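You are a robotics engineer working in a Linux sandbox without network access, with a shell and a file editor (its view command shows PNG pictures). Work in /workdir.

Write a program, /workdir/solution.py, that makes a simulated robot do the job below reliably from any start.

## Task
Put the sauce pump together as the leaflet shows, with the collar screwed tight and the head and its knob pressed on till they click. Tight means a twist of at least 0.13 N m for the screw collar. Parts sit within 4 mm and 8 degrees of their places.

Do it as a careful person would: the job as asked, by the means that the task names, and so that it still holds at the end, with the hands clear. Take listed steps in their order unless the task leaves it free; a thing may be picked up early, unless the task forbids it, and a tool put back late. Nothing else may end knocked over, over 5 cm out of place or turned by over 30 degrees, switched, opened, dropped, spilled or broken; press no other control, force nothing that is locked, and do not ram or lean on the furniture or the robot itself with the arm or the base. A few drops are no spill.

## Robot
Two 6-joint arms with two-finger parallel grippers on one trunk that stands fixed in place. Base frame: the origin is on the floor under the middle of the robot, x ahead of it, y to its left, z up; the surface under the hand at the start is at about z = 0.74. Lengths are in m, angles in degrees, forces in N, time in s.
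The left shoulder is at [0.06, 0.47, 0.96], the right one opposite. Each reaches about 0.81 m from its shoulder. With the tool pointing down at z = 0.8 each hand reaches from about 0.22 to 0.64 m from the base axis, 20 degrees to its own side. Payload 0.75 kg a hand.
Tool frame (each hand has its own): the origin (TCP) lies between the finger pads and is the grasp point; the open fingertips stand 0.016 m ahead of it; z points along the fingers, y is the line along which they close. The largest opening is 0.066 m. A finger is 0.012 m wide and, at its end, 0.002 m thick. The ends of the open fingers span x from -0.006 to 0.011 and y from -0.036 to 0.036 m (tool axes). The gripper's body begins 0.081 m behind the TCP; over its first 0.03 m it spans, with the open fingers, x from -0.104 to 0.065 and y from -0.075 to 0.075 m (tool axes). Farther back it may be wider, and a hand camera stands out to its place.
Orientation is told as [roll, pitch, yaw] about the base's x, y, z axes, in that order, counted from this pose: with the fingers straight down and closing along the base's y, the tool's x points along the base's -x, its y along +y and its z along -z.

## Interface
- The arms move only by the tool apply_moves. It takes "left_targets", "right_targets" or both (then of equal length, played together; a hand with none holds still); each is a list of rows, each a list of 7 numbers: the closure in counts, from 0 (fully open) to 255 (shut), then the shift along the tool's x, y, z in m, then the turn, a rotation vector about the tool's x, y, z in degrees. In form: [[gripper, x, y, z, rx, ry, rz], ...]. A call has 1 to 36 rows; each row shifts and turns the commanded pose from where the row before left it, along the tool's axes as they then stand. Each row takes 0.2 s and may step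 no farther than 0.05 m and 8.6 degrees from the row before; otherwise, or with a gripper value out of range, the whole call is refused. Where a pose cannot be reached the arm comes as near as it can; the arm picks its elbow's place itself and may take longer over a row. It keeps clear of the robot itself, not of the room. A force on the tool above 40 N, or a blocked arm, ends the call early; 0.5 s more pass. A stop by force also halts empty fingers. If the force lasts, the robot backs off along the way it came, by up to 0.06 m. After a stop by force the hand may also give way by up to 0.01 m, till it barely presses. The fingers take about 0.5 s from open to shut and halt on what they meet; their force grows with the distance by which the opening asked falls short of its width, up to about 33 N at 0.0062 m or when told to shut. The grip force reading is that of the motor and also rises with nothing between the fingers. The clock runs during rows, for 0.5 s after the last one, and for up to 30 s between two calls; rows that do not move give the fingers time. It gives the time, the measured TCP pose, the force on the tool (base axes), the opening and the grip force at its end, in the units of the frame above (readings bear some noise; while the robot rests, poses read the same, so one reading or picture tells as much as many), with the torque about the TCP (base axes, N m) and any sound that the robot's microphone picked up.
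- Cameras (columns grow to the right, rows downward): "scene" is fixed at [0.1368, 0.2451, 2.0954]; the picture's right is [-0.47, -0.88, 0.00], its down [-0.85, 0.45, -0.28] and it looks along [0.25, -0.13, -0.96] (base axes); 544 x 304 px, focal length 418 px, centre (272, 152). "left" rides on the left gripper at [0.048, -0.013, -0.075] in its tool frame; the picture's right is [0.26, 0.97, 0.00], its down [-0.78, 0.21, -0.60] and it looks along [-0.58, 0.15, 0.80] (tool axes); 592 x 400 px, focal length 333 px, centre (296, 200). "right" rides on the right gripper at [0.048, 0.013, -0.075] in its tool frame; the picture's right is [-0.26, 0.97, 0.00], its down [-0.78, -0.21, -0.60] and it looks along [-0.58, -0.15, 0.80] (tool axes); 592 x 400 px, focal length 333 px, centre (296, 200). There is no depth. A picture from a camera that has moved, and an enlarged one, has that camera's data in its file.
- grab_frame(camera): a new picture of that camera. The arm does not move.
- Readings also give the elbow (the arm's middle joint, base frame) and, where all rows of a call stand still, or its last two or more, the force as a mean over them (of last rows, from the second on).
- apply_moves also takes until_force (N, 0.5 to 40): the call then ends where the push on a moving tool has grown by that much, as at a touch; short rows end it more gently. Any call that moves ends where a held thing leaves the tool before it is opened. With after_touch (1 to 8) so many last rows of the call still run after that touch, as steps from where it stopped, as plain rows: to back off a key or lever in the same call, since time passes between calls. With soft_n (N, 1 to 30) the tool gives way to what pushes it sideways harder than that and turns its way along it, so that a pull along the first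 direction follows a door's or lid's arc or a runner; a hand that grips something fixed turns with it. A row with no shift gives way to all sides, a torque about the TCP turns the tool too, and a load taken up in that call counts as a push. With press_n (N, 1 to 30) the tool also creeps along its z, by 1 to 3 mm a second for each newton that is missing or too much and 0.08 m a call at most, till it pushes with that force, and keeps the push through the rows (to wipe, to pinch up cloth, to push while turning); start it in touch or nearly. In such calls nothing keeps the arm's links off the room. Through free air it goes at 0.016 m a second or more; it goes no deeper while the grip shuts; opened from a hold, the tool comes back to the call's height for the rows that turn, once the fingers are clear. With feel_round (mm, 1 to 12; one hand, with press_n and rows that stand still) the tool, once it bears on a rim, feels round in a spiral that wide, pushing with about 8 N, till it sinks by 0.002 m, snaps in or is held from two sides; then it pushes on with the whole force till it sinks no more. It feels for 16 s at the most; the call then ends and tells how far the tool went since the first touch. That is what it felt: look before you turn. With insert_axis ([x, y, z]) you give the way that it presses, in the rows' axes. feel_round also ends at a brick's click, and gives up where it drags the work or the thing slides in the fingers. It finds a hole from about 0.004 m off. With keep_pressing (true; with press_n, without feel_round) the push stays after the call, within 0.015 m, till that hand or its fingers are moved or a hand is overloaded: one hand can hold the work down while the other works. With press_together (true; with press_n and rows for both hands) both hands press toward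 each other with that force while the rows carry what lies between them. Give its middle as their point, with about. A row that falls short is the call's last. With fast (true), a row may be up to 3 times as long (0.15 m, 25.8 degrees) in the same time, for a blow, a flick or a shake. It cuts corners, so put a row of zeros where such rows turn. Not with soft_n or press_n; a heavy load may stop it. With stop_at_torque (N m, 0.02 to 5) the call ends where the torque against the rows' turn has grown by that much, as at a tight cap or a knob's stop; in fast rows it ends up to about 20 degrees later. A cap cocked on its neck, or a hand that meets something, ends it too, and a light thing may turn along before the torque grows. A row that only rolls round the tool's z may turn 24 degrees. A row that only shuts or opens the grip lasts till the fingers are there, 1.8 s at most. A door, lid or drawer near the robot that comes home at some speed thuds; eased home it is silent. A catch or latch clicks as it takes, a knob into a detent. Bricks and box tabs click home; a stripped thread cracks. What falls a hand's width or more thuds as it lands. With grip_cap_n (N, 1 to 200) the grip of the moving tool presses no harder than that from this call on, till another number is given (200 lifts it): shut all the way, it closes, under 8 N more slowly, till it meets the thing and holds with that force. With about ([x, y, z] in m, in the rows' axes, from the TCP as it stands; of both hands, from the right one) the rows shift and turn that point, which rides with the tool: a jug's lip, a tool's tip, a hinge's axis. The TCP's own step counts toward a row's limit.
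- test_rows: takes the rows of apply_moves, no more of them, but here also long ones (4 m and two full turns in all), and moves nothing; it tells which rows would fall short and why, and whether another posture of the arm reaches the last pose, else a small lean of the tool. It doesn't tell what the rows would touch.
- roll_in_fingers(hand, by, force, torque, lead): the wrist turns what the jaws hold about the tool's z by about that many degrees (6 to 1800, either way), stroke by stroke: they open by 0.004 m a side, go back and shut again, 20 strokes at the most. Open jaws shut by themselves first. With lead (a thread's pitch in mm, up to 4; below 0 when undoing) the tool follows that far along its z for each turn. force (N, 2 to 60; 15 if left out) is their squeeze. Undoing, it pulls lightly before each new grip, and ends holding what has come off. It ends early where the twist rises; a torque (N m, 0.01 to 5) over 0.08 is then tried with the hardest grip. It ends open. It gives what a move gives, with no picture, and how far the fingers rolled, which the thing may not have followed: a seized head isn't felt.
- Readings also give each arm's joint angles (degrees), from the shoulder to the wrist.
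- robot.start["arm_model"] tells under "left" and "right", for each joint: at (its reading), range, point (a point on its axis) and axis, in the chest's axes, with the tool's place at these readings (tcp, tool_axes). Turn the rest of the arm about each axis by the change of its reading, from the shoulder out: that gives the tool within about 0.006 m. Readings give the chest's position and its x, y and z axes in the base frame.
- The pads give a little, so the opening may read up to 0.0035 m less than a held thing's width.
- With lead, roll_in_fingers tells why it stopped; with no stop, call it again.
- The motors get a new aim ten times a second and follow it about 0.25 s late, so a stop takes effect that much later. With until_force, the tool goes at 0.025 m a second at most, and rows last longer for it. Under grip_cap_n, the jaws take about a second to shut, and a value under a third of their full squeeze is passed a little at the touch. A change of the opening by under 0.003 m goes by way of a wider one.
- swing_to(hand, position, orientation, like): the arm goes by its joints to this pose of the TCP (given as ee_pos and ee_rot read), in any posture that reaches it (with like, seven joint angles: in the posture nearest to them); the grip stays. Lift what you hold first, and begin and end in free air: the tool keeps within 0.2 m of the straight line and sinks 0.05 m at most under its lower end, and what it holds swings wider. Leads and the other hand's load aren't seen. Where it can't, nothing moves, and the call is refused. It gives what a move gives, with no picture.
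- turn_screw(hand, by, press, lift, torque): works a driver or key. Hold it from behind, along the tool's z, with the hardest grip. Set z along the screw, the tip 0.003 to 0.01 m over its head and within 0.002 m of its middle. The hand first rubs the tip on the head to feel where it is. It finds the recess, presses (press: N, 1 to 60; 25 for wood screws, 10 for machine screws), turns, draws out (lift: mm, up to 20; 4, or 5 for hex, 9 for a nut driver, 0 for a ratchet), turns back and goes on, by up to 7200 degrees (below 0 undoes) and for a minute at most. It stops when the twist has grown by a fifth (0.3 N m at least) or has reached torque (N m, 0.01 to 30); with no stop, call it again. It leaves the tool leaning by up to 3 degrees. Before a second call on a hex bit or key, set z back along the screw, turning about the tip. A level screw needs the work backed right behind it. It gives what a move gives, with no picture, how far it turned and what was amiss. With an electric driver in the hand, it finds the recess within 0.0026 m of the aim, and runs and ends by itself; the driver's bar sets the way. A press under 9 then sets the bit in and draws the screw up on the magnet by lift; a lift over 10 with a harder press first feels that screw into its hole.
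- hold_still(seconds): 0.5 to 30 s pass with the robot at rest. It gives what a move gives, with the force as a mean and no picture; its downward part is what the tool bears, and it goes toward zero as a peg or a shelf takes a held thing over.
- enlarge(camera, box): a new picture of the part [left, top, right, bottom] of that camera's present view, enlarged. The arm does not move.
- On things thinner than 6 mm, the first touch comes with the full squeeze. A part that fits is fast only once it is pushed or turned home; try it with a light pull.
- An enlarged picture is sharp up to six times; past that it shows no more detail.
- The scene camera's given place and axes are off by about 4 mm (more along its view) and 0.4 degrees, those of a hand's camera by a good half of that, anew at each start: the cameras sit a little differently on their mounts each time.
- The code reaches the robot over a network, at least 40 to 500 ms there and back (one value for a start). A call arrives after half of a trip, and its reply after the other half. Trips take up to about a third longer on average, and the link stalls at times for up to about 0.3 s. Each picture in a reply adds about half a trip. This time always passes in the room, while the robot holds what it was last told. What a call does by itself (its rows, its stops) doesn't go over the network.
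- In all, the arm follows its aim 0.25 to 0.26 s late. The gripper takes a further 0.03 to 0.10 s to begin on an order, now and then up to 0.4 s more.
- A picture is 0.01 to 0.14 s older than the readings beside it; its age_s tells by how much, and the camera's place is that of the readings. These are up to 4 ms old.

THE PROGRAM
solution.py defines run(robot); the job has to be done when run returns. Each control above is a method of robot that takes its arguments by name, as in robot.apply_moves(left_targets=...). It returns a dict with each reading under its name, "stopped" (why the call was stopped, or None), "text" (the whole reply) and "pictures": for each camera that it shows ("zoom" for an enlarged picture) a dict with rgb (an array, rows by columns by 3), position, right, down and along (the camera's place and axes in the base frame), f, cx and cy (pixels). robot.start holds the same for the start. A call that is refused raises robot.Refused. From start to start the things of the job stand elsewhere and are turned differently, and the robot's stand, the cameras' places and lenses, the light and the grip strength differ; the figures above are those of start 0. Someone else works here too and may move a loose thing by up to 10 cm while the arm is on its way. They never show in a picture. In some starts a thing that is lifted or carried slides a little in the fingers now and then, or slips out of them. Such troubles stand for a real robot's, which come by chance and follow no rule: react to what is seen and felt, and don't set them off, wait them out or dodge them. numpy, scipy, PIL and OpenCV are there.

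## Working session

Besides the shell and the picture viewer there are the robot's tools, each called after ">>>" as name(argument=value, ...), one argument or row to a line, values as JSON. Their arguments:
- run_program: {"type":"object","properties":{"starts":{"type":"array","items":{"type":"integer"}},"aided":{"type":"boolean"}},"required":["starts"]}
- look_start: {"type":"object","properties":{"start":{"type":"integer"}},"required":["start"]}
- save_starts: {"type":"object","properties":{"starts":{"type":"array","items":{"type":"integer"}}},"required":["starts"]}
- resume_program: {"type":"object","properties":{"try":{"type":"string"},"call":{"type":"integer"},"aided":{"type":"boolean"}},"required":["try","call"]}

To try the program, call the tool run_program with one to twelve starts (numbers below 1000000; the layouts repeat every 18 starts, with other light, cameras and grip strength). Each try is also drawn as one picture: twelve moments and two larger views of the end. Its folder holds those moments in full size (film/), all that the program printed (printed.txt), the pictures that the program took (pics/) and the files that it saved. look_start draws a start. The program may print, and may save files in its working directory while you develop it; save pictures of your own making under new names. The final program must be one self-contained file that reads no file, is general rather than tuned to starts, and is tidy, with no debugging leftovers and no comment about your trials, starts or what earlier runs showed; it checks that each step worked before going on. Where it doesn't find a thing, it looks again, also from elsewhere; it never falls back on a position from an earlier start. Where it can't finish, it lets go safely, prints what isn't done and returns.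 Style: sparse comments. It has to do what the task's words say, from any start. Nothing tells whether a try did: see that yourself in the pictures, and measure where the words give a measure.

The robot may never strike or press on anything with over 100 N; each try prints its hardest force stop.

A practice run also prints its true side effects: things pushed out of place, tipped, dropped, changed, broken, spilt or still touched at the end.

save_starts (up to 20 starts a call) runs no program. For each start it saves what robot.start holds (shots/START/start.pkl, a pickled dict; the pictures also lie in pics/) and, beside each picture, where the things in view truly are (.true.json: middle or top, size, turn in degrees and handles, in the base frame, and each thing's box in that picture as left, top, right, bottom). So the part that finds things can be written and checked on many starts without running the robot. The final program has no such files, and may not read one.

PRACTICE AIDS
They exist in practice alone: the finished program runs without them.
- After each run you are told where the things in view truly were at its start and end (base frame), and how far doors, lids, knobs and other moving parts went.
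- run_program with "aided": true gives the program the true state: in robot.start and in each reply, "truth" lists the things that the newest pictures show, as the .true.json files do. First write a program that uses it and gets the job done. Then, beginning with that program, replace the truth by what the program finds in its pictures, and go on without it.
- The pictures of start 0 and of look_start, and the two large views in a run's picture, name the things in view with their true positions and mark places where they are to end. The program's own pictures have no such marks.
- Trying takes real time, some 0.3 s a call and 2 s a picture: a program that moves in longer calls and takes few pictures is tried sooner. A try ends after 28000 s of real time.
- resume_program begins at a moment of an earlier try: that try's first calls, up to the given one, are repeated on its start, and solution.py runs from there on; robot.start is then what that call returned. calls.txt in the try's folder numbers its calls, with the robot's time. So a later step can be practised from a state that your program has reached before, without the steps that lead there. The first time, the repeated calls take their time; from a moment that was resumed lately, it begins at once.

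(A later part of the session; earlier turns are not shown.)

```bash
cd /workdir && cat src/b_vision.py src/c_shapes.py
```

```text
# ---------------------------------------------------------------- pictures

BOARD_COLOUR = np.array([96.0, 120.0, 108.0])


def colour_gain(rgb):
    """Channel gains that give the board its plain colour, or None if too little of it shows."""
    px = cv2.GaussianBlur(rgb, (0, 0), 1.5)[::2, ::2].reshape(-1, 3).astype(float)
    tint = (2 * px[:, 1] - 1.5 * px[:, 0] - 0.5 * px[:, 2]) / (px.sum(1) + 30)
    top = np.percentile(tint, 97)
    return BOARD_COLOUR / np.median(px[tint > 0.8 * top], 0) if top > 0.08 else None


class View:
    """A picture with its camera's pose, how far that may be off, and the hands that may hide things."""

    def __init__(self, picture, gain):
        self.rgb = cv2.GaussianBlur((picture["rgb"] * gain).astype(np.float32), (0, 0), 0.8)
        self.p = np.array(picture["position"], float)
        self.R = Rotation.from_matrix(np.array([picture[k] for k in ("right", "down", "along")]).T).as_matrix()
        self.f, self.centre = picture["f"], np.array([picture["cx"], picture["cy"]]) - 0.5
        self.doubt, self.hands, self.colours = np.zeros(6), [], {}

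    def project(self, X, pose=None):
        p, R = pose or (self.p, self.R)
        D = (X - p) @ R
        return self.centre + self.f * D[..., :2] / np.maximum(D[..., 2:], 1e-4)

    def rays(self, u):
        """Directions of pixels in the camera's own axes."""
        return unit(np.concatenate([(u - self.centre) / self.f, np.ones(u.shape[:-1] + (1,))], -1))

    def on_plane(self, u, z):
        d = self.rays(u) @ self.R.T
        return self.p + d * ((z - self.p[2]) / d[..., 2:])

    def scale(self, X):
        """Pixels to the metre at X."""
        return self.f / max((X - self.p) @ self.R[:, 2], 0.02)

    def at(self, image, u):
        h, w = image.shape[:2]
        return image[np.clip(u[..., 1] + 0.5, 0, h - 1).astype(int), np.clip(u[..., 0] + 0.5, 0, w - 1).astype(int)]

    def sees(self, X, margin=0.0015):
        u = self.project(X)
        seen = (u > 3).all(1) & (u < np.array(self.rgb.shape[1::-1]) - 4).all(1) & ((X - self.p) @ self.R[:, 2] > 0.03)
        for hand in self.hands:
            seen &= ~hand.hides(X, self.p, margin)
        return seen

    def likeness(self, colour):
        """For each pixel, how much it looks like that colour, from 0 to 1."""
        if colour not in self.colours:
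            r, g, b = cv2.split(self.rgb)
            level = (r + g + b) / 3
            tint, cool = 100 * (g - r) / (level + 10), 100 * (b - g) / (level + 10)
            limits = {"red": lambda: [(-55 - tint) / 30],
                      "blue": lambda: [(cool - 35) / 20],
                      "black": lambda: [(46 + 9 * np.clip(cool + 2, 0, 10) - level) / 20, (30 - cool) / 10,
                                        (tint + 40) / 10],
                      "cream": lambda: [(tint + 9) / 4, (6 - tint) / 4, (-4 - cool) / 4, (level - 80) / 20],
                      "pale": lambda: [(tint + 8) / 5, (11 - tint) / 5, (cool + 8) / 5, (15 - cool) / 5,
                                       (level - 70) / 20]}[colour]()
            self.colours[colour] = np.clip(np.min(limits, 0) + 0.5, 0, 1)
        return self.colours[colour]

    def edges_near(self, X, T, reach, rough=0, pose=None):
        """Looks across each model edge for the picture's edge. Returns its pixel, normal and strength.

        With rough (a length), the edge is the border of a pattern of that period."""
        u = self.project(X, pose)
        t = unit(self.project(X + T * 1e-4, pose) - u)
        n = np.stack([-t[:, 1], t[:, 0]], 1)
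        across = np.arange(-reach - 1.5, reach + 1.6, 0.5)
        along = np.linspace(-0.5, 0.5, 13) * rough * self.scale(X.mean(0)) if rough else np.array([-1.5, 0, 1.5])
        grid = u[:, None, None] + n[:, None, None] * across[:, None, None] + t[:, None, None] * along[:, None]
        grid = grid.reshape(len(u), -1, 2).astype(np.float32)
        strip = cv2.remap(self.rgb, grid[..., 0], grid[..., 1], cv2.INTER_LINEAR, borderMode=cv2.BORDER_REPLICATE)
        strip = strip.reshape(len(u), len(across), len(along), 3)
        level = strip.mean((2, 3))[:, 1:-1]
        profile = np.concatenate([strip.mean(2), 2 * strip.std(2) * (rough > 0)], 2)
        slope = norm(profile[:, 2:] - profile[:, :-2])
        if not rough:
            sideways = norm(strip[:, 1:-1, 2] - strip[:, 1:-1, 0]) / 3
            slope = np.sqrt(np.maximum(slope ** 2 - 2 * sideways ** 2, 0))
        across = across[1:-1]
        strength = slope ** 2 / (slope ** 2 + (2.5 + 0.04 * level) ** 2)
        peak = (slope[:, 1:-1] >= slope[:, :-2]) & (slope[:, 1:-1] > slope[:, 2:])
        merit = peak * (strength * slope ** 0.25)[:, 1:-1] * np.exp(-(across[1:-1] / reach) ** 2)
        i, j = np.arange(len(u)), merit.argmax(1) + 1
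        a, b, c = slope[i, j - 1], slope[i, j], slope[i, j + 1]
        offset = across[j] + np.clip(0.25 * (a - c) / np.minimum(a - 2 * b + c, -1e-6), -0.5, 0.5)
        return u + n * offset[:, None], n, strength[i, j] * peak[i, j - 1]


def board_rim(view):
    """Pixels where the green board meets the wooden table."""
    r, g, b = cv2.split(cv2.GaussianBlur(view.rgb, (0, 0), 0.7))
    tint = (g - r) / (g + r + 10)
    green = (tint > 0.06) & (g > b) & (g > 30)
    wood = (tint < -0.03) & (tint > -0.27) & ((r - b) / (r + b + 10) > 0.12) & (r > 60)
    near = np.ones(r.shape, bool)
    for mask in (green, wood):
        mask = cv2.morphologyEx(mask.astype(np.uint8), cv2.MORPH_OPEN, np.ones((4, 4), np.uint8))
        near &= cv2.dilate(mask, np.ones((11, 11), np.uint8)) > 0
    d, found = g - r, []
    for axis in (0, 1):
        e = np.roll(d, -1, axis)
        y, x = np.nonzero(near & ((d > 0) != (e > 0)))
        w = d[y, x] / (d[y, x] - e[y, x])
        found.append(np.stack([x + w * axis, y + w * (1 - axis)], 1))
    found = np.concatenate(found)
    found = found[view.sees(view.on_plane(found, BOARD_Z), 0.004)]
    return found[::len(found) // 150 + 1]


def rim_error(eye, rays, board):
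    """Angles by which rays miss the outline of the board, which lies at (x, y, yaw)."""
    turn = spin(2, board[2])
    eye, rays, errors = (eye - [board[0], board[1], 0]) @ turn, rays @ turn, []
    for axis in (0, 1):
        for sign in (-1, 1):
            out = sign * eye[axis] - BOARD_HALF[axis]
            drop = eye[2] - (TABLE_Z if out > 0 else BOARD_Z)
            errors.append((sign * rays[:, axis] * drop - rays[:, 2] * out) / np.hypot(drop, out))
    return np.max(errors, 0)


def find_board(view):
    r, g, b = cv2.split(view.rgb)
    green = ((g - r > 0.07 * (g + r)) & (g > 1.05 * b) & (g > 55)).astype(np.uint8)
    y, x = np.nonzero(cv2.morphologyEx(green, cv2.MORPH_OPEN, np.ones((5, 5), np.uint8)))
    rim = board_rim(view)
    if len(x) < 1000 or len(rim) < 40:
        return None
    spots = view.on_plane(np.stack([x, y], 1).astype(float), BOARD_Z)[:, :2]
    board = np.append(np.percentile(spots, [2, 98], 0).mean(0), 0)
    rays = view.rays(rim) @ view.R.T
    for scale in (8, 3, 1):
        result = least_squares(lambda b: view.f * rim_error(view.p, rays, b), board, loss="cauchy", f_scale=scale)
        board = result.x
    return board if np.median(abs(result.fun)) < 1.5 else None


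# ---------------------------------------------------------------- shapes

def frame(axis):
    """Axes whose z is the given one, turned as little as may be from the base's."""
    turn = np.cross(UP, unit(axis))
    return rot((unit(turn) if norm(turn) > 1e-6 else np.eye(3)[0]) * np.radians(angle(UP, axis)))


def around(r, z, t):
    return np.stack(np.broadcast_arrays(r * np.cos(t), r * np.sin(t), z), -1)


class Turned:
    """A body of revolution. Its outline is (radius, height) in mm, outward from the bottom, inward at the top."""

    def __init__(self, outline, colour, rings=(), base=(0, 0, 0), axis=UP, rough=0):
        self.outline = np.array(outline, float) / 1000
        self.colour, self.rings, self.rough = colour, rings, rough / 1000
        self.base, self.R = np.array(base) / 1000, frame(axis)
        self.section = np.zeros((640, 340), np.uint8)
        cv2.fillPoly(self.section, [np.round(self.outline * 5000 + [0, 5]).astype(np.int32)], 1)

    def holds(self, P):
        P = (P - self.base) @ self.R * 5000
        return self.section[np.clip(P[..., 2] + 5.5, 0, 639).astype(int),
                            np.minimum(np.hypot(P[..., 0], P[..., 1]) + 0.5, 339).astype(int)] > 0

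    def faces(self):
        for a, b in zip(self.outline, np.roll(self.outline, -1, 0)):
            if a[0] or b[0]:
                yield a, b, unit([b[1] - a[1], a[0] - b[0]])

    def skin(self, step):
        """Points spread over the surface, and their normals."""
        P, N = [], []
        for a, b, n in self.faces():
            rows = max(round(norm(b - a) / step), 1)
            for k in range(rows):
                r, z = a + (b - a) * (k + 0.5) / rows
                count = round(2 * np.pi * r * norm(b - a) / rows / step ** 2)
                t = (np.arange(count) + 0.38 * k) * 2 * np.pi / max(count, 1)
                P.append(around(r, z, t))
                N.append(around(*n, t))
        return np.concatenate(P) @ self.R.T + self.base, np.concatenate(N) @ self.R.T

    def edges(self, eye, step):
        """Points on the rims and on the sides' outline as seen from eye: tangents, normals, roughness."""
        eye, out = (eye - self.base) @ self.R, []
        for i in self.rings:
            corner = self.outline[i]
            t = np.linspace(0, 2 * np.pi, int(np.clip(2 * np.pi * corner[0] / step, 12, 90)), endpoint=False)
            way = unit(corner - self.outline[i - 1]) + unit(self.outline[(i + 1) % len(self.outline)] - corner)
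            out.append((around(*corner, t), around(1, 0, t + np.pi / 2), around(*unit([way[1], -way[0]]), t), 0))
        for a, b, n in self.faces():
            reach = n[0] * norm(eye[:2])
            lean = a @ n - eye[2] * n[1]
            if reach > abs(lean) and norm(b - a) > 0.003:
                count = int(min(norm(b - a) / step + 1, 40))
                r, z = (a + (b - a) * (np.arange(count)[:, None] + 0.5) / count).T
                for sign in (-1, 1):
                    t = np.full(count, np.arctan2(eye[1], eye[0]) + sign * np.arccos(lean / reach))
                    out.append((around(r, z, t), around(*unit(b - a), t), around(*n, t), self.rough))
        return [(P @ self.R.T + self.base, T @ self.R.T, N @ self.R.T, np.full(len(P), k)) for P, T, N, k in out]


class Ball(Turned):
    def __init__(self, radius, colour):
        t = np.linspace(0, np.pi, 11)
        super().__init__(radius * np.stack([np.sin(t).round(6), 1 - np.cos(t)], 1), colour)
        self.radius = radius / 1000

    def edges(self, eye, step):
        t = np.linspace(0, 2 * np.pi, 32, endpoint=False)
        sight = eye - self.radius * UP
        R, lean = frame(sight), self.radius / norm(sight)
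        N = around(np.sqrt(1 - lean ** 2), lean, t) @ R.T
        return [(self.radius * (N + UP), around(1, 0, t + np.pi / 2) @ R.T, N, 0 * t)]


class Shape:
    """A part's pieces, about the z axis with the origin in the middle of its underside."""

    def __init__(self, *pieces):
        self.pieces = pieces
        corners = np.concatenate([around(*p.outline.T[:, :, None], np.arange(24) * np.pi / 12).reshape(-1, 3)
                                  @ p.R.T + p.base for p in pieces])
        self.corners = corners
        self.height = corners[:, 2].max()
        self.middle = UP * self.height / 2
        self.size = norm(corners - self.middle).max()
        self.cloud = np.concatenate([p.skin(0.003 + self.size / 20)[0] for p in pieces])
        self.skins = [(p.colour, *p.skin(0.002 + self.size / 25)) for p in pieces]

    def holds(self, P):
        return np.any([p.holds(P) for p in self.pieces], 0)

    def hides(self, P, eye):
        d = unit(eye - P)
        mid = ((self.middle - P) * d).sum(1)
        half = self.size ** 2 - norm(P + d * mid[:, None] - self.middle) ** 2
        half = np.sqrt(np.maximum(half, 0))
        near, hidden = (half > 0) & (mid + half > 0), np.zeros(len(P), bool)
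        first, last = np.maximum(mid - half, 0)[near, None], (mid + half)[near, None]
        s = first + (last - first) * np.linspace(0.03, 1, 48) ** 1.5
        hidden[near] = self.holds(P[near, None] + d[near, None] * s[..., None]).any(1)
        return hidden


SHAPES = {
    "crock": Shape(Turned([(0, 0), (57, 0), (59.8, 5), (60, 62), (57.2, 76), (23.4, 84.6), (24.15, 108), (17.5, 108),
                           (16.3, 106.8), (16.3, 4), (0, 4)], "cream", (4, 5, 6, 8))),
    "barrel": Shape(Turned([(0, 0), (15.8, 0.6), (15.8, 92), (22.5, 92), (22.5, 96), (15.8, 96), (15.8, 112),
                            (13.5, 112), (12.8, 4), (0, 4)], "pale", (1, 3, 4, 5, 6, 7))),
    "ball": Shape(Ball(8, "blue")),
    "spring": Shape(Turned([(8.7, 0), (11, 0), (11, 60), (8.7, 60)], "pale", (0, 1, 2, 3), rough=4.4)),
    "plunger": Shape(Turned([(0, 0), (12, 0.3), (12, 17.6), (0, 17.6)], "black", (1, 2)),
                     Turned([(0, 17), (6, 17), (6, 99), (5, 100), (0, 100)], "chrome", (3,))),
    "collar": Shape(Turned([(24.5, 0), (29, 0), (29, 24.6), (21, 24.6), (21, 40.5), (19.5, 42), (6.9, 42),
                            (6.9, 37), (24.5, 21)], "black", (0, 1, 2, 3, 5, 6))),
    "head": Shape(Turned([(6, 0), (15, 0), (15, 26), (5, 26), (5, 35), (4, 36), (0, 36), (0, 17), (6, 17)],
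                         "chrome", (0, 1, 2, 3, 5)),
                  Turned([(0, 0), (4.2, 0), (4.2, 55), (0, 55)], "chrome", base=(14, 0, 20.4), axis=(1, 0, 0)),
                  Turned([(0, 0), (4.2, 0), (4.2, 13), (0, 13)], "chrome", (2,), base=(69.5, 0, 21), axis=(2, 0, -3))),
    "knob": Shape(Turned([(5, 0), (20, 0), (20, 14.8), (12, 19.3), (0, 20.3), (0, 10), (5, 10)], "red", (0, 1, 2))),
}


class Thing:
    """A part at a pose."""

    def __init__(self, name, p, R=np.eye(3)):
        self.name, self.shape = name, SHAPES[name]
        self.p, self.R = np.array(p, float), R

    def at(self, P):
        return self.p + P @ self.R.T

    def own(self, X):
        return (X - self.p) @ self.R

    def moved(self, shift=0, turn=np.eye(3), about=0):
        return Thing(self.name, about + turn @ (self.p - about) + shift, turn @ self.R)

    def turn_from(self, other):
        """The angle between two poses, as far as it shows."""
        return max(angle(self.R[:, k], other.R[:, k]) for k in {"head": (0, 2)}.get(self.name, (2,)))

    @property
    def axis(self):
        return self.R[:, 2]

    @property
    def middle(self):
        return self.at(self.shape.middle)

    @property
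    def top(self):
        return self.at(2 * self.shape.middle)

    def edges(self, eye, step, others=()):
        """Edge points that show from eye, their tangents and their roughness."""
        P, T, N, rough = map(np.concatenate, zip(*[e for p in self.shape.pieces for e in p.edges(self.own(eye), step)]))
        clear = unhidden(self.at(P + 0.0005 * N), eye, [self, *others])
        return self.at(P[clear]), T[clear] @ self.R.T, rough[clear]


def unhidden(X, eye, things):
    clear = np.ones(len(X), bool)
    for thing in things:
        clear[clear] = ~thing.shape.hides(thing.own(X[clear]), thing.own(eye))
    return clear


def box(x, y, z):
    return [(a, b, c) for a in x for b in y for c in z]


FINGER = np.array(box((-4.8, 4.8), (0, 2.2), (16,)) + box((-31,), (7, 20), (-58,)) + box((13,), (0, 18), (-20,))
                  + box((24,), (0, 32), (-42, -66)) + box((-25,), (7, 20), (-70,)))
CAMERA = box((65,), (-24, -2), (-80,)) + box((46, 54), (-24, -2), (-69, -92)) + box((18,), (-17, -9), (-78, -86))
HAND_PIECES = [np.array(corners) / 1000 for corners in (
    FINGER, FINGER * [1, -1, 1], box((-25, 18), (-74, 74), (-70, -97)), box((-32, 28), (-35, 35), (-97, -230)),
    box((-115, -30), (-25, 25), (-88, -135)), CAMERA)]
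HAND_PLANES = np.array([np.resize(np.unique(ConvexHull(c).equations.round(6), axis=0), (16, 4)) for c in HAND_PIECES])
HAND_SPREAD = np.array([0.5, -0.5, 0, 0, 0, 0])


class Hand:
    """The room that a gripper takes up."""

    def __init__(self, side, p, R, gap, pieces=6):
        self.p, self.R, self.gap, self.pieces = p, R, gap, pieces
        self.axes = R * [1, side, 1]

    def corners(self):
        spread = [c + [0, k * self.gap, 0] for c, k in zip(HAND_PIECES, HAND_SPREAD)]
        return self.p + np.concatenate(spread) @ self.axes.T

    def cloud(self):
        pieces = np.split(self.corners(), np.cumsum([len(c) for c in HAND_PIECES])[:-1])
        return np.concatenate([(c + (c[:, None] - c) * s).reshape(-1, 3) for c in pieces for s in (0.15, 0.4)])

    def beyond(self, X):
        planes = HAND_PLANES[:self.pieces]
        offset = planes[..., 3] - planes[..., 1] * HAND_SPREAD[:self.pieces, None] * self.gap
        return ((X - self.p) @ self.axes @ planes[..., :3].reshape(-1, 3).T).reshape(-1, *offset.shape) + offset

    def distance(self, X):
        return self.beyond(X).max(2).min(initial=1.0)

    def hides(self, X, eye, margin):
        a, b = self.beyond(X) - margin, self.beyond(eye) - margin
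        s = a / (a - b + 1e-12)
        return (np.where(b < a, s, 0).max(2) < np.where(b < a, 1, s).min(2).clip(max=1)).any(1)


# ---------------------------------------------------------------- fitting

def match(view, thing, reach, others=(), pose=None):
    """Model edge points with the picture's edges nearest to them: point, pixel, normal, strength."""
    eye = pose[0] if pose else view.p
    scale = view.scale(thing.middle)
    X, T, rough = thing.edges(eye, max(3 / scale, 0.001), others)
    seen = view.sees(X)
    found = [(X[k], *view.edges_near(X[k], T[k], max(reach * scale, 2), period, pose))
             for period in set(rough[seen]) for k in [seen & (rough == period)]]
    return [np.concatenate(column) for column in zip(*found)] if seen.sum() > 5 else None


def fit(views, loose, others=(), reaches=(0.002, 0.0015, 0.001)):
    """Moves things, and the cameras a little, till the models lie on the pictures' edges.

    loose holds (thing, pivot, doubt): how far, in mm and degrees, it may be off along and about the base's axes.
    Returns the things and, for each, the share of its edge that was found."""
    doubt = np.concatenate([d for _, _, d in loose] + [v.doubt for v in views])
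    doubt = doubt * np.tile([0.001] * 3 + [np.pi / 180] * 3, len(doubt) // 6)
    x = np.zeros(len(doubt))

    def placed():
        d = (x * doubt).reshape(-1, 6)
        return ([t.moved(k[:3], rot(k[3:]), pivot) for (t, pivot, _), k in zip(loose, d)],
                [(v.p + k[:3], rot(k[3:]) @ v.R) for v, k in zip(views, d[len(loose):])])

    for reach in reaches:
        things, poses = placed()
        rows, share = [], np.zeros((len(loose), 2))
        for i, thing in enumerate(things):
            pivot = loose[i][1] + (x * doubt)[6 * i:6 * i + 3]
            for j, (view, (eye, R)) in enumerate(zip(views, poses)):
                found = match(view, thing, reach, [*things[:i], *things[i + 1:], *others], (eye, R))
                if found is None:
                    continue
                X, u, n, strength = found
                D, scale = (X - eye) @ R, view.scale(thing.middle)
                noise = np.hypot(0.4, 0.00012 * scale)
                error = ((view.project(X, (eye, R)) - u) * n).sum(1) / noise
                pull = np.c_[n, -(n * D[:, :2]).sum(1) / D[:, 2]] @ R.T * view.f / D[:, 2:] / noise
                J = np.zeros((len(X), len(x) // 6, 6))
                J[:, i] = np.c_[pull, np.cross(X - pivot, pull)]
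                J[:, len(loose) + j] = -np.c_[pull, np.cross(X - eye, pull)]
                rows.append((J.reshape(len(X), -1) * doubt, error, strength * min(1, 30 / len(X)),
                             np.full(len(X), max(reach * scale / noise / 4, 1.2))))
                share[i] += [(strength / (1 + (error / 3) ** 4)).sum(), len(X)]
        if not rows:
            break
        J, error, weight, width = map(np.concatenate, zip(*rows))
        step = np.zeros(len(x))
        for ease in (3, 2, 1.4, 1, 1):
            w = weight / (1 + ((error + J @ step) / (ease * width)) ** 2) ** 2
            step = -np.linalg.solve((J.T * w) @ J + np.eye(len(x)), J.T @ (w * error) + x)
        x = x + step
    return placed()[0], share[:, 0] / np.maximum(share[:, 1], 20)
```

```bash
cd /workdir && cat src/d_calib.py src/e_find.py src/f_plan.py src/dbg.py src/zdebug.py
```

```text
# ---------------------------------------------------------------- calibration

ERROR_SIZES = np.array([3, 2, 2, 4, 3, 3, 4, 4, 4, 12, 12, 4, 0.3, 0.3, 0.3, 0.3, 0.3, 0.3])


def soften(error, width):
    return np.sign(error) * width * np.sqrt(np.log1p((error / width) ** 2))


def calibrate(arm, views, board, crock=None):
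    """Finds the arm's reading errors from the board's rim and the crock. Returns the typical miss in pixels."""
    rims = [view.rays(board_rim(view)) for view in views]
    x = np.append(arm.errors, [0, 0])

    def misses(x, marks):
        out = []
        for view, rays, mark in zip(views, rims, marks):
            eye, R = arm.camera(view.q, x[:-2])
            out.append(view.f * rim_error(eye, rays @ R.T, board))
            if mark:
                X, u, n, strength = mark
                out.append(((view.project(X + np.append(x[-2:], 0) / 1000, (eye, R)) - u) * n).sum(1) * strength)
        return np.concatenate(out)

    marks = [None] * len(views)
    for width, reach in ((20, 0), (6, 0), (2, 0), (1, 0.003), (0.7, 0.0015)):
        if reach and crock:
            marks = [match(view, crock, reach, pose=arm.camera(view.q, x[:-2])) for view in views]
        x = least_squares(lambda x: np.r_[0.6 * soften(misses(x, marks), width), x / np.append(ERROR_SIZES, [2, 2])],
                          x, method="lm", ftol=1e-4).x
    arm.errors = x[:-2]
    for view in views:
        view.p, view.R = arm.camera(view.q)
    return np.percentile(abs(misses(x, marks)), 70)


def true_up(view, board):
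    """Corrects the fixed camera's pose so that it shows the board where the board is taken to be."""
    rays, x = view.rays(board_rim(view)), np.zeros(6)

    def pose(x):
        return view.p + x[:3] * 0.006, rot(np.radians(x[3:] * 0.5)) @ view.R

    for width in (6, 2, 1):
        x = least_squares(lambda x: np.r_[soften(view.f * rim_error(pose(x)[0], rays @ pose(x)[1].T, board), width), x],
                          x, method="lm").x
    view.p, view.R = pose(x)


FINGER_EDGES = np.array([[(-5.6, 0.2, 13.8), (-20.6, 4.3, -28.8)], [(-3, 0, 16), (3, 0, 16)],
                         [(5.2, 2.9, 14.2), (10.4, 13.9, -11)]]) / 1000


def find_fingers(arm, views):
    """Finds where the camera sits relative to the fingertips. Returns the typical miss in pixels."""
    def outline(view):
        a, b = (np.concatenate([(FINGER_EDGES[:, k] + [0, view.gap / 2, 0]) * [1, s, 1] for s in (1, -1)]) for k in (0, 1))
        P = (a + (b - a) * np.linspace(0, 1, 10)[:, None, None]).reshape(-1, 3)
        R = view.R @ arm.mount_R.T
        return view.p + (P - arm.lens_p) @ R.T, np.tile(unit(b - a), (10, 1)) @ R.T, R

    shifts, contrast = grid(0.007, 0.001, np.eye(3)), 0
    for view in views:
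        X, T, R = outline(view)
        t = unit(view.project(X + T * 1e-4) - view.project(X))
        u, level = view.project(X - (shifts @ R.T)[:, None]), view.rgb.mean(2)
        one, other = (view.at(level, u + k * t[:, ::-1] * [1, -1]) for k in (2.5, -2.5))
        contrast = contrast + np.minimum(abs(one - other) / (one + other + 20), 0.5).mean(1)
    shift = shifts[contrast.argmax()]
    for reach in (4, 2):
        marks = [(view, X, R, *view.edges_near(X - R @ shift, T, reach)) for view in views for X, T, R in [outline(view)]]
        result = least_squares(lambda s: np.concatenate([((view.project(X - R @ s) - u) * n).sum(1) * strength
                                                         for view, X, R, u, n, strength in marks]),
                               shift, loss="cauchy", f_scale=0.5, x_scale=0.001)
        shift = result.x
    arm.mount_p = arm.lens_p + shift
    return np.percentile(abs(result.fun), 70)


# ---------------------------------------------------------------- finding things

def first(pair):
    return pair[0]


def scan(view, thing, shifts, others=()):
    """For each shift: how much of the thing shows its colour, less how much of its surroundings does."""
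    inside, outside, eye = [], [], thing.own(view.p)
    step = 0.002 + thing.shape.size / 10
    P, _, N, _ = map(np.concatenate, zip(*[e for p in thing.shape.pieces for e in p.edges(eye, step)]))
    sight = unit(P - eye)
    P = P + 0.003 * unit(N - sight * (N * sight).sum(1)[:, None])
    rim = thing.at(P[~thing.shape.hides(P + sight * 2 * thing.shape.size, eye)])
    rim = rim[view.sees(rim)]
    for colour, P, N in thing.shape.skins:
        X, N = thing.at(P), N @ thing.R.T
        sight = unit(view.p - X)
        facing = (N * sight).sum(1)
        shows = facing > 0.3
        if colour == "chrome":
            colour, shows = "pale", shows & (2 * facing * N[:, 2] - sight[:, 2] > 0.1)
        X = (X + 0.0005 * N)[shows]
        X = X[unhidden(X, view.p, [thing, *others]) & view.sees(X)]
        for samples, points in ((inside, X[::len(X) // 80 + 1]), (outside, rim)):
            samples.append(view.at(view.likeness(colour), view.project(points + shifts[:, None])))
    inside, outside = np.concatenate(inside, 1), np.max(outside, 0)
    return inside.sum(1) / max(inside.shape[1], 5) - 0.6 * outside.sum(1) / max(outside.shape[1], 5)


def lies(name):
    """The ways in which a part can lie on a flat surface, the usual one first."""
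    def all_round(R, span=360):
        return [spin(2, yaw) @ R for yaw in range(0, span, 12)]

    upright, upturned, lying = [np.eye(3)], [spin(0, 180)], all_round(spin(1, 90))
    return {"crock": [upright], "ball": [upright],
            "barrel": [upright, all_round(spin(1, 85.8)), upturned],
            "spring": [upright, all_round(spin(1, 90), 180)],
            "plunger": [upright, all_round(spin(1, 94.2))],
            "collar": [upright, upturned, lying],
            "head": [all_round(np.eye(3)), all_round(spin(1, 8) @ spin(0, 90)),
                     all_round(spin(1, 8) @ spin(0, -90)), all_round(spin(1, 10) @ spin(0, 180))],
            "knob": [upright, upturned, lying]}[name]


class Table:
    """The board on the table, and what is known to stand there."""

    def __init__(self, board):
        self.board, self.things, self.stack = board, {}, ["crock"]
        self.mistaken, self.bare = [], []

    def beyond(self, X):
        """How far points lie outside the board's long and short edges."""
        return abs((X[..., :2] - self.board[:2]) @ spin(2, self.board[2])[:2, :2]) - BOARD_HALF

    def height(self, X):
        return np.where(self.beyond(X).max(-1) < 0, BOARD_Z, TABLE_Z)

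    def set_down(self, thing):
        X = thing.at(thing.shape.corners)
        return thing.moved(UP * (self.height(X) - X[:, 2]).max())

    def straddles(self, thing):
        """Whether it may be tipped over the board's edge."""
        cloud = thing.at(thing.shape.cloud)
        return self.beyond(cloud).max(1).min() < 0.002 and self.beyond(cloud.mean(0)).max() > -0.005

    def doubt(self, thing, shift=4):
        """How far the pose of a thing that rests here may be off."""
        if self.straddles(thing):
            return [shift, shift, 3, 8, 8, 8]
        lean = 0.3 if abs(thing.axis[2]) > 0.999 else 4
        return [shift, shift, 0.5 + lean / 3, lean, lean, 8]

    def leanings(self, thing):
        """The thing as it is and, at the board's edge, also tipped over that edge."""
        guesses = [thing]
        if self.straddles(thing):
            k = self.beyond(thing.middle).argmax()
            outward = spin(2, self.board[2])[:, k] * np.sign(thing.middle[k] - self.board[k])
            guesses += [self.set_down(thing.moved(0, rot(np.cross(UP, outward) * np.radians(tip)), thing.middle))
                        for tip in (8, 16, 28)]
        return guesses

    def note(self, thing):
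        """Keeps a thing's new pose; what is built on the crock goes along with it."""
        if thing.name == "crock" and "crock" in self.things:
            shift = (thing.p - self.things["crock"].p) * [1, 1, 0]
            self.things.update({n: t.moved(shift) for n, t in self.things.items() if n in self.stack})
        else:
            self.things[thing.name] = thing

    def others(self, name):
        return [thing for thing in self.things.values() if thing.name != name]

    def confirm(self, views, guesses, doubt=None):
        """Fits each guess to the pictures, and the best once more from all round. Returns its merit and pose."""
        def tried(guess):
            others = self.others(guess.name)
            (thing,), (share,) = fit(views, [(guess, guess.middle, self.doubt(guess) if doubt is None else doubt)], others)
            colour = np.mean([scan(view, thing, np.zeros((1, 3)), others)[0] for view in views])
            whole = max(view.sees(thing.at(thing.shape.cloud)).mean() for view in views)
            return share * max(colour, 0) ** 0.5 * min(1, whole + 0.4), thing

        best = max(map(tried, guesses), key=first, default=(0, None))
        if best[0] > 0.2:
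            best = max([best] + [tried(best[1].moved(around(0.002, 0, k * np.pi / 3))) for k in range(6)], key=first)
        return best

    def best_shift(self, view, thing, half, step):
        shifts = grid(half, step, np.eye(3)[:2])
        shifts[:, 2] = self.height(thing.middle + shifts) - thing.at(thing.shape.corners)[:, 2].min()
        score = scan(view, thing, shifts)
        score *= np.where(self.beyond(thing.middle + shifts)[:, 1] > 0.015, 0.6, 1)
        for name, spot in self.mistaken:
            score[norm(thing.middle + shifts - spot) < 0.02] *= 0.3 if name == thing.name else 1
        return score.max(), thing.moved(shifts[score.argmax()])

    def search(self, view, name, spots):
        """Looks for a part round the spots, in every way that it can lie. Returns the best find's merit and pose."""
        shape, best = SHAPES[name], (0, None)
        colour = view.likeness(shape.pieces[0].colour.replace("chrome", "pale"))
        cell = grid(0.048, 0.002, np.eye(3)[:2]) + UP * 0.02
        spots = [spot for spot in spots if (view.at(colour, view.project(spot + cell)) > 0.7).sum() > 8]
        for lie in lies(name):
            peaks = [self.best_shift(view, self.set_down(Thing(name, spot - R @ shape.middle, R)), 0.04, 0.004)
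                     for spot in spots for R in lie]
            guesses = []
            for _, thing in [peak for peak in sorted(peaks, key=first, reverse=True)[:6] if peak[0] > 0.15]:
                turned = [thing.moved(0, spin(2, yaw), thing.middle) for yaw in (0, -3, 3, -6, 6)[:len(lie)]]
                guesses += self.leanings(max((self.best_shift(view, t, 0.005, 0.001) for t in turned), key=first)[1])
            merit, thing = self.confirm([view], guesses)
            best = max(best, (merit * (1 if best[1] is None else 0.9), thing), key=first)
            if best[0] > 0.62:
                break
        return best

    def blank(self, view, thing):
        """Takes a thing's colours out of a picture, so that nothing else is found there."""
        hull = cv2.convexHull(view.project(thing.at(thing.shape.corners)).round().astype(np.int32))
        for colour in ("red", "blue", "black", "cream", "pale"):
            cv2.fillConvexPoly(view.likeness(colour), hull, 0)

    def spots(self):
        return [np.array([self.board[0] + x, self.board[1] + y, BOARD_Z])
                for x in np.arange(-0.26, 0.15, 0.08) for y in np.arange(-0.4, 0.41, 0.08)]

    def find_bare(self, view):
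        """Notes the patches of the board on which nothing shows."""
        r, g, b = cv2.split(view.rgb)
        green = (g - r > 0.04 * (g + r)) & (g > b)
        spots = np.append(self.board[:2], BOARD_Z) + grid(0.36, 0.02, np.eye(3)[:2])
        patch = grid(0.033, 0.003, np.eye(3)[:2])
        self.bare = [spot for spot in spots[self.beyond(spots).max(1) < -0.035]
                     if view.at(green, view.project(spot + patch)).mean() > 0.97]


# ---------------------------------------------------------------- planning

# Height at which a part is gripped, how far ahead of the TCP that lies, and its width there.
GRIPS = {"barrel": (0.1055, 0.010, 0.0316), "ball": (0.008, 0.0115, 0.016), "spring": (0.052, 0.008, 0.022),
         "plunger": (0.085, 0.008, 0.012), "collar": (0.019, 0.004, 0.058), "head": (0.018, 0.005, 0.03),
         "knob": (0.012, 0.0105, 0.04)}
# What a part goes into or onto, and its height over the crock's foot when it is let go.
SEATS = {"barrel": ("crock", 0.016), "ball": ("barrel", 0.131), "spring": ("barrel", 0.097),
         "plunger": ("barrel", 0.091), "collar": ("plunger", 0.1), "head": ("plunger", 0.171), "knob": ("head", 0.198)}
HOVER = 0.022
NO_WAY = (np.inf, None, None)


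def posture_cost(q):
    if not allowed(q):
        return np.inf
    margin = np.minimum(q - JOINT_LOW, JOINT_HIGH - q) / [15, 15, 28, 20, 26, 20]
    return (q[3] / 90) ** 2 + (q[5] / 120) ** 2 + 4 * (np.maximum(1 - margin, 0) ** 2).sum()


def open_gap(name):
    return min(GRIPS[name][2] + 0.02, OPENING)


def holds(thing):
    """Ways to have the part in the fingers, as its pose in the tool's frame."""
    height, ahead, _ = GRIPS[thing.name]
    azimuths = (-48, -32, -16, 0, 16, 32, 48, 156, 168, 180, 192, 204) if thing.name == "head" else (0,)
    rolls = (0,) if thing.axis[2] > 0.7 else (0, 180)
    return [Thing(thing.name, ahead * UP - height * R[2], R.T)
            for tilt, azimuth, roll in product((10, 20, 27, 32, 37, 42, 47, 52, 58, 65), azimuths, rolls)
            for R in [tilted(azimuth, tilt) @ spin(2, roll)]]


def alike(thing):
    """The poses that can't be told from this one."""
    if thing.name == "head":
        return [thing]
    return [Thing(thing.name, thing.p, thing.R @ spin(2, yaw)) for yaw in range(0, 360, 10)]


class Room:
    """What a hand must keep clear of: things, hands, the table, the leaflet, the dish, the wall, the robot's stand."""

    def __init__(self, table, things, hands=()):
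        self.table = table
        self.points = np.concatenate([t.at(t.shape.cloud) for t in things] + [hand.cloud() for hand in hands])

    def clearance(self, hand, held=None):
        X = hand.corners()
        X = X[(X - hand.p) @ hand.R[:, 2] < 0]
        clear = hand.distance(self.points[norm(self.points - hand.p + 0.1 * hand.R[:, 2]) < 0.2])
        if held:
            load = held.moved(hand.p, hand.R)
            P, radius = load.own(self.points), norm(load.shape.corners[:, :2]).max()
            half = load.shape.height / 2
            clear = min(clear, np.maximum(norm(P[:, :2]) - radius, abs(P[:, 2] - half) - half).min())
            X = np.r_[X, load.at(load.shape.corners)]
        (x, y, z), board = X.T, self.table.board
        return min(clear, (z - self.table.height(X)).min(), (board[0] + 0.175 + 0.3 * (z - TABLE_Z) - x).min(),
                   (0.63 - y).min(), np.maximum(x - 0.22, z - 0.785).min(),
                   np.maximum(y - board[1] + 0.4, z - 0.78).min())

    def tool_for(self, thing, held, R):
        """Where the TCP goes for this hold, kept up off the table, and by how much it had to be raised."""
        point = GRIPS[thing.name][0] * UP
        p = thing.at(point) - R @ held.at(point)
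        tips = p + np.array(box((-0.005, 0.005), np.array([-0.5, 0.5]) * open_gap(thing.name), (0.016,))) @ R.T
        raised = max((self.table.height(tips) + 0.0025 - tips[:, 2]).max(), 0)
        return p + raised * UP, raised

    def handle(self, arm, held, poses, rise=0.05):
        """The best way to have the hand at one of the part's poses, with room to come and go: cost, pose, tool axes."""
        options = []
        for pose in poses:
            R = pose.R @ held.R.T
            if abs(R[2, 1]) < 0.5 and R[2, 2] < 0:
                p, raised = self.tool_for(pose, held, R)
                cost = posture_cost(arm.solve(p, R)) if raised < 0.005 else np.inf
                options.append((cost + 200 * raised + 20 * R[2, 1] ** 2, pose, p, R))
        best = NO_WAY
        for cost, pose, p, R in sorted(options, key=first):
            if cost >= best[0]:
                break
            stops = [p, p + rise * UP, p - 0.05 * R[:, 2] + 0.01 * UP]
            cost += sum(posture_cost(arm.solve(stop, R)) for stop in stops[1:]) / 4
            if cost < best[0]:
                clear = min(self.clearance(Hand(arm.side, stop, R, open_gap(pose.name))) for stop in stops)
                if clear > 0.003:
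                    best = min(best, (cost + 4 * max(1 - clear / 0.022, 0) ** 2, pose, R), key=first)
        return best


class Planner:
    """Chooses the arm and the hold for a part and, where one move won't do, a place to set it down in between."""

    def __init__(self, table, arms):
        self.table, self.arms = table, arms
        self.front = 180

    def room(self, name):
        """The surroundings of a part that is handled; the fingers come close to the pump's upper parts by design."""
        snug = {name} | {"barrel", "collar", "head"} & set(self.table.stack)
        return Room(self.table, [thing for thing in self.table.things.values() if thing.name not in snug])

    def seat(self, name):
        return Thing(name, self.table.things["crock"].p + SEATS[name][1] * UP, spin(2, self.front))

    def seating(self, arm, held, room):
        seat = self.seat(held.name)
        rise = self.table.things[SEATS[held.name][0]].top[2] + HOVER + 0.02 - seat.p[2]
        if held.name != "head":
            return room.handle(arm, held, alike(seat), rise)
        turned = [(off, room.handle(arm, held, [seat.moved(0, spin(2, off), seat.p)], rise)) for off in range(-20, 21, 10)]
        return min([(cost + (off / 20) ** 2, pose, R) for off, (cost, pose, R) in turned], key=first)

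    def waysides(self, name):
        """Upright poses on free patches of the board, the patches that both arms reach well first."""
        points = Room(self.table, self.table.others(name)).points[:, :2]
        spots = [spot for spot in self.table.bare if norm(points - spot[:2]).min() > 0.055]
        spots.sort(key=lambda spot: max(norm(spot - shoulder(side)) for side in (1, -1)))
        chosen = []
        for spot in spots:
            if all(norm(spot - other) > 0.05 for other in chosen):
                chosen.append(spot)
        poses = [Thing(name, spot, spin(2, yaw)) for spot in chosen[:12] for yaw in range(0, 360 if name == "head" else 1, 30)]
        return [pose for pose in poses if norm(points - pose.at(np.array([0.06, 0, 0]))[:2]).min() > 0.03 or name != "head"]

    def plan(self, thing):
        """Returns the arm, the hold, the tool's axes for the grip, and the pose to set it down in (None: its seat)."""
        room = self.room(thing.name)

        def feasible(ways):
            return [(way, arm, held) for way, arm, held in ways if way[0] < np.inf]

        def best(ways, poses):
            return min([(way[0] + room.handle(arm, held, poses)[0], arm, held, way[2]) for way, arm, held in ways],
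                       key=first, default=NO_WAY)

        picks = feasible((room.handle(arm, held, alike(thing)), arm, held) for arm in self.arms for held in holds(thing))
        cost, *choice = min([(way[0] + self.seating(arm, held, room)[0], arm, held, way[2], None)
                             for way, arm, held in picks], key=first, default=NO_WAY)
        if cost > 6 and picks:
            upright = Thing(thing.name, thing.p)
            ends = feasible((self.seating(arm, held, room), arm, held) for arm in self.arms for held in holds(upright))
            for onward, pose in sorted([(best(ends, alike(pose))[0], pose) for pose in self.waysides(thing.name)], key=first):
                if onward + 2 >= cost < np.inf:
                    break
                there, *way = best(picks, alike(pose))
                if min(onward, 30) + there + 2 < cost:
                    cost, choice = min(onward, 30) + there + 2, [*way, pose]
        if cost == np.inf:
            raise Trouble("no way to grip the %s" % thing.name)
        self.cost = cost
        return choice


import pickle, time as _time
class Logged:
    def __init__(s,robot): s._r=robot; s.start=robot.start; s.Refused=robot.Refused; s.log=[]; s.truth={}; s.pics=0; s.note(robot.start)
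    def note(s,r):
        for t in r.get('truth',[]): s.truth[t['name'].split()[-1]]=t
    def __getattr__(s,n):
        def f(**k):
            try: r=getattr(s._r,n)(**k)
            except s.Refused as e: print('   REFUSED',n,e); raise
            s.log.append((n,k,{a:({c:{x:y for x,y in p.items() if x!='rgb'} for c,p in b.items()} if a=='pictures' else b) for a,b in r.items() if a!='text'}))
            s.note(r); s.pics+=len(r.get('pictures',{}))
            ex={a:b for a,b in r.items() if any(w in a for w in ('heard','reach','stopped ','short'))}
            if ex: print('   [%d]'%len(s.log),str(ex)[:130])
            return r
        return f
    def save(s): pickle.dump(s.log,open('log.pkl','wb'))
    def T(s,n): t=s.truth[n]; return '%s %s yaw %s tilt %s'%(n,t['centre'],t['yaw'],t['tilt'])
np.set_printoptions(precision=4,suppress=True,linewidth=160,floatmode='fixed',sign=' ')
def mm(v): return '('+' '.join('%.1f'%x for x in np.ravel(v)*1000)+')'


import traceback
def say(job,*a): print('[%d p%d]'%(len(job.robot.log),job.robot.pics),*a,flush=True)
def tru(job,thing):
    t=job.robot.truth.get(thing.name)
    if t is None: return 'no truth'
    c=thing.middle+thing.R[:,0]*.033*(thing.name=='head')
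    return 'err%s tilt %.0f/%.0f'%(mm(c-t['centre']),angle(thing.axis,UP),t['tilt'])+(' yaw %.0f/%.0f'%(heading(thing.R[:,0]),wrap(t['yaw']-90)) if thing.name=='head' else '')
def rel(job,a,b):
    T=job.robot.truth
    if a not in T or b not in T: return '?'
    def c(n):
        t=T[n]; s=np.radians(t['yaw']-90); return np.array(t['centre'])-.033*(n=='head')*np.array([np.cos(s),np.sin(s),0])
    return mm(c(a)-c(b))+' t%.0f'%T[a]['tilt']
Plain=Job
class Job(Plain):
    def survey(s):
        Plain.survey(s); say(s,'survey',' '.join(n[:3]+(mm(t.middle+t.R[:,0]*.033*(n=='head')-s.robot.truth[n]['centre']) if n in s.robot.truth else mm(t.middle)) for n,t in s.things.items()))
    def calibrate(s,arm):
        v=Plain.calibrate(s,arm); say(s,'cal',arm.name,np.round(s.misses,2),np.round(arm.errors[:6],1)); return v
    def travel(s,arm,q):
        Plain.travel(s,arm,q)
        if s.lack>.005: say(s,'  LACK %.0f'%(s.lack*1000))
    def sight(s,arm,name,earlier=()):
        v=Plain.sight(s,arm,name,earlier); say(s,' sight',name,arm.name,len(v),'%.2f'%s.merit,tru(s,s.things[name])); return v
    def grasp(s,arm,thing,p,R):
        Plain.grasp(s,arm,thing,p,R); say(s,' grasp',thing.name,'tilt %.0f cost %.1f gap %.1f'%(angle(arm.held.axis,-UP),s.planner.cost,arm.gap*1000),np.round(arm.q))
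    def find_in_hand(s,arm,views):
        b=arm.held; Plain.find_in_hand(s,arm,views); say(s,' in hand %.2f'%s.merit,mm(arm.held.middle-b.middle),'%.1f'%arm.held.turn_from(b),tru(s,arm.carried()))
    def measure(s,arm,views,doubt):
        r=Plain.measure(s,arm,views,doubt); n=arm.held.name; on=SEATS[n][0]
        say(s,' measure',np.round(s.shares,2),'tip',mm(arm.carried().p-s.things[on].top),'mid',mm(arm.carried().middle-s.things[on].middle),'t%.1f'%angle(arm.carried().axis,UP),'true',rel(s,n,on)); return r
    def lower(s,arm,R):
        try: Plain.lower(s,arm,R)
        finally: say(s,' lowered',arm.held.name,mm(arm.carried().p-s.planner.seat(arm.held.name).p),arm.reply[arm.name+'_wrist_force'],arm.sounds,'sep %.0f'%angle(s.pair[0][2],s.pair[1][2]))
    def check(s,name,w,f):
        s.high=0
        try: Plain.check(s,name,w,f)
        finally: say(s,'CHECK',name,'%.2f high %.1f'%(s.merit,s.high*1000),'true',rel(s,name,'crock'),'crock %.2f'%s.crock_share,tru(s,s.things['crock']))
    def set_down(s,arm,goal):
        Plain.set_down(s,arm,goal); say(s,' set down',goal.name,goal.p)
    def widest_turn(s):
        r=Plain.widest_turn(s); say(s,' turn',r[0].name,np.round(r[1:])); return r
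    def stroked(s,arm,merit,high,turned,stop):
        T=s.robot.truth
        say(s,' stroke %.2f high %.1f turned %.0f gap %.1f m %.2f'%(merit,high*1000,turned,arm.gap*1000,arm.reply[arm.name+'_moment'][2]),(stop or '')[30:50],tru(s,s.things['collar']),*([T['collar']['centre'],T['crock']['yaw']] if 'collar' in T else []))
    def face_crock(s):
        v=Plain.face_crock(s); say(s,' front %.1f'%s.planner.front,np.round(s.ends),s.robot.truth.get('crock',{}).get('yaw')); return v
    def spout_error(s):
        e=Plain.spout_error(s); say(s,' spout %.1f %.2f'%(e,s.merit),tru(s,s.things['head'])); return e
plain_run=run
def run(robot):
    robot=Logged(robot); t0=_time.time(); c0=_time.process_time()
    try: plain_run(robot)
    except Exception: traceback.print_exc(file=__import__('sys').stdout)
    finally:
        robot.save(); print('END calls',len(robot.log),'pics',robot.pics,'real %.0f cpu %.0f'%(_time.time()-t0,_time.process_time()-c0))
```

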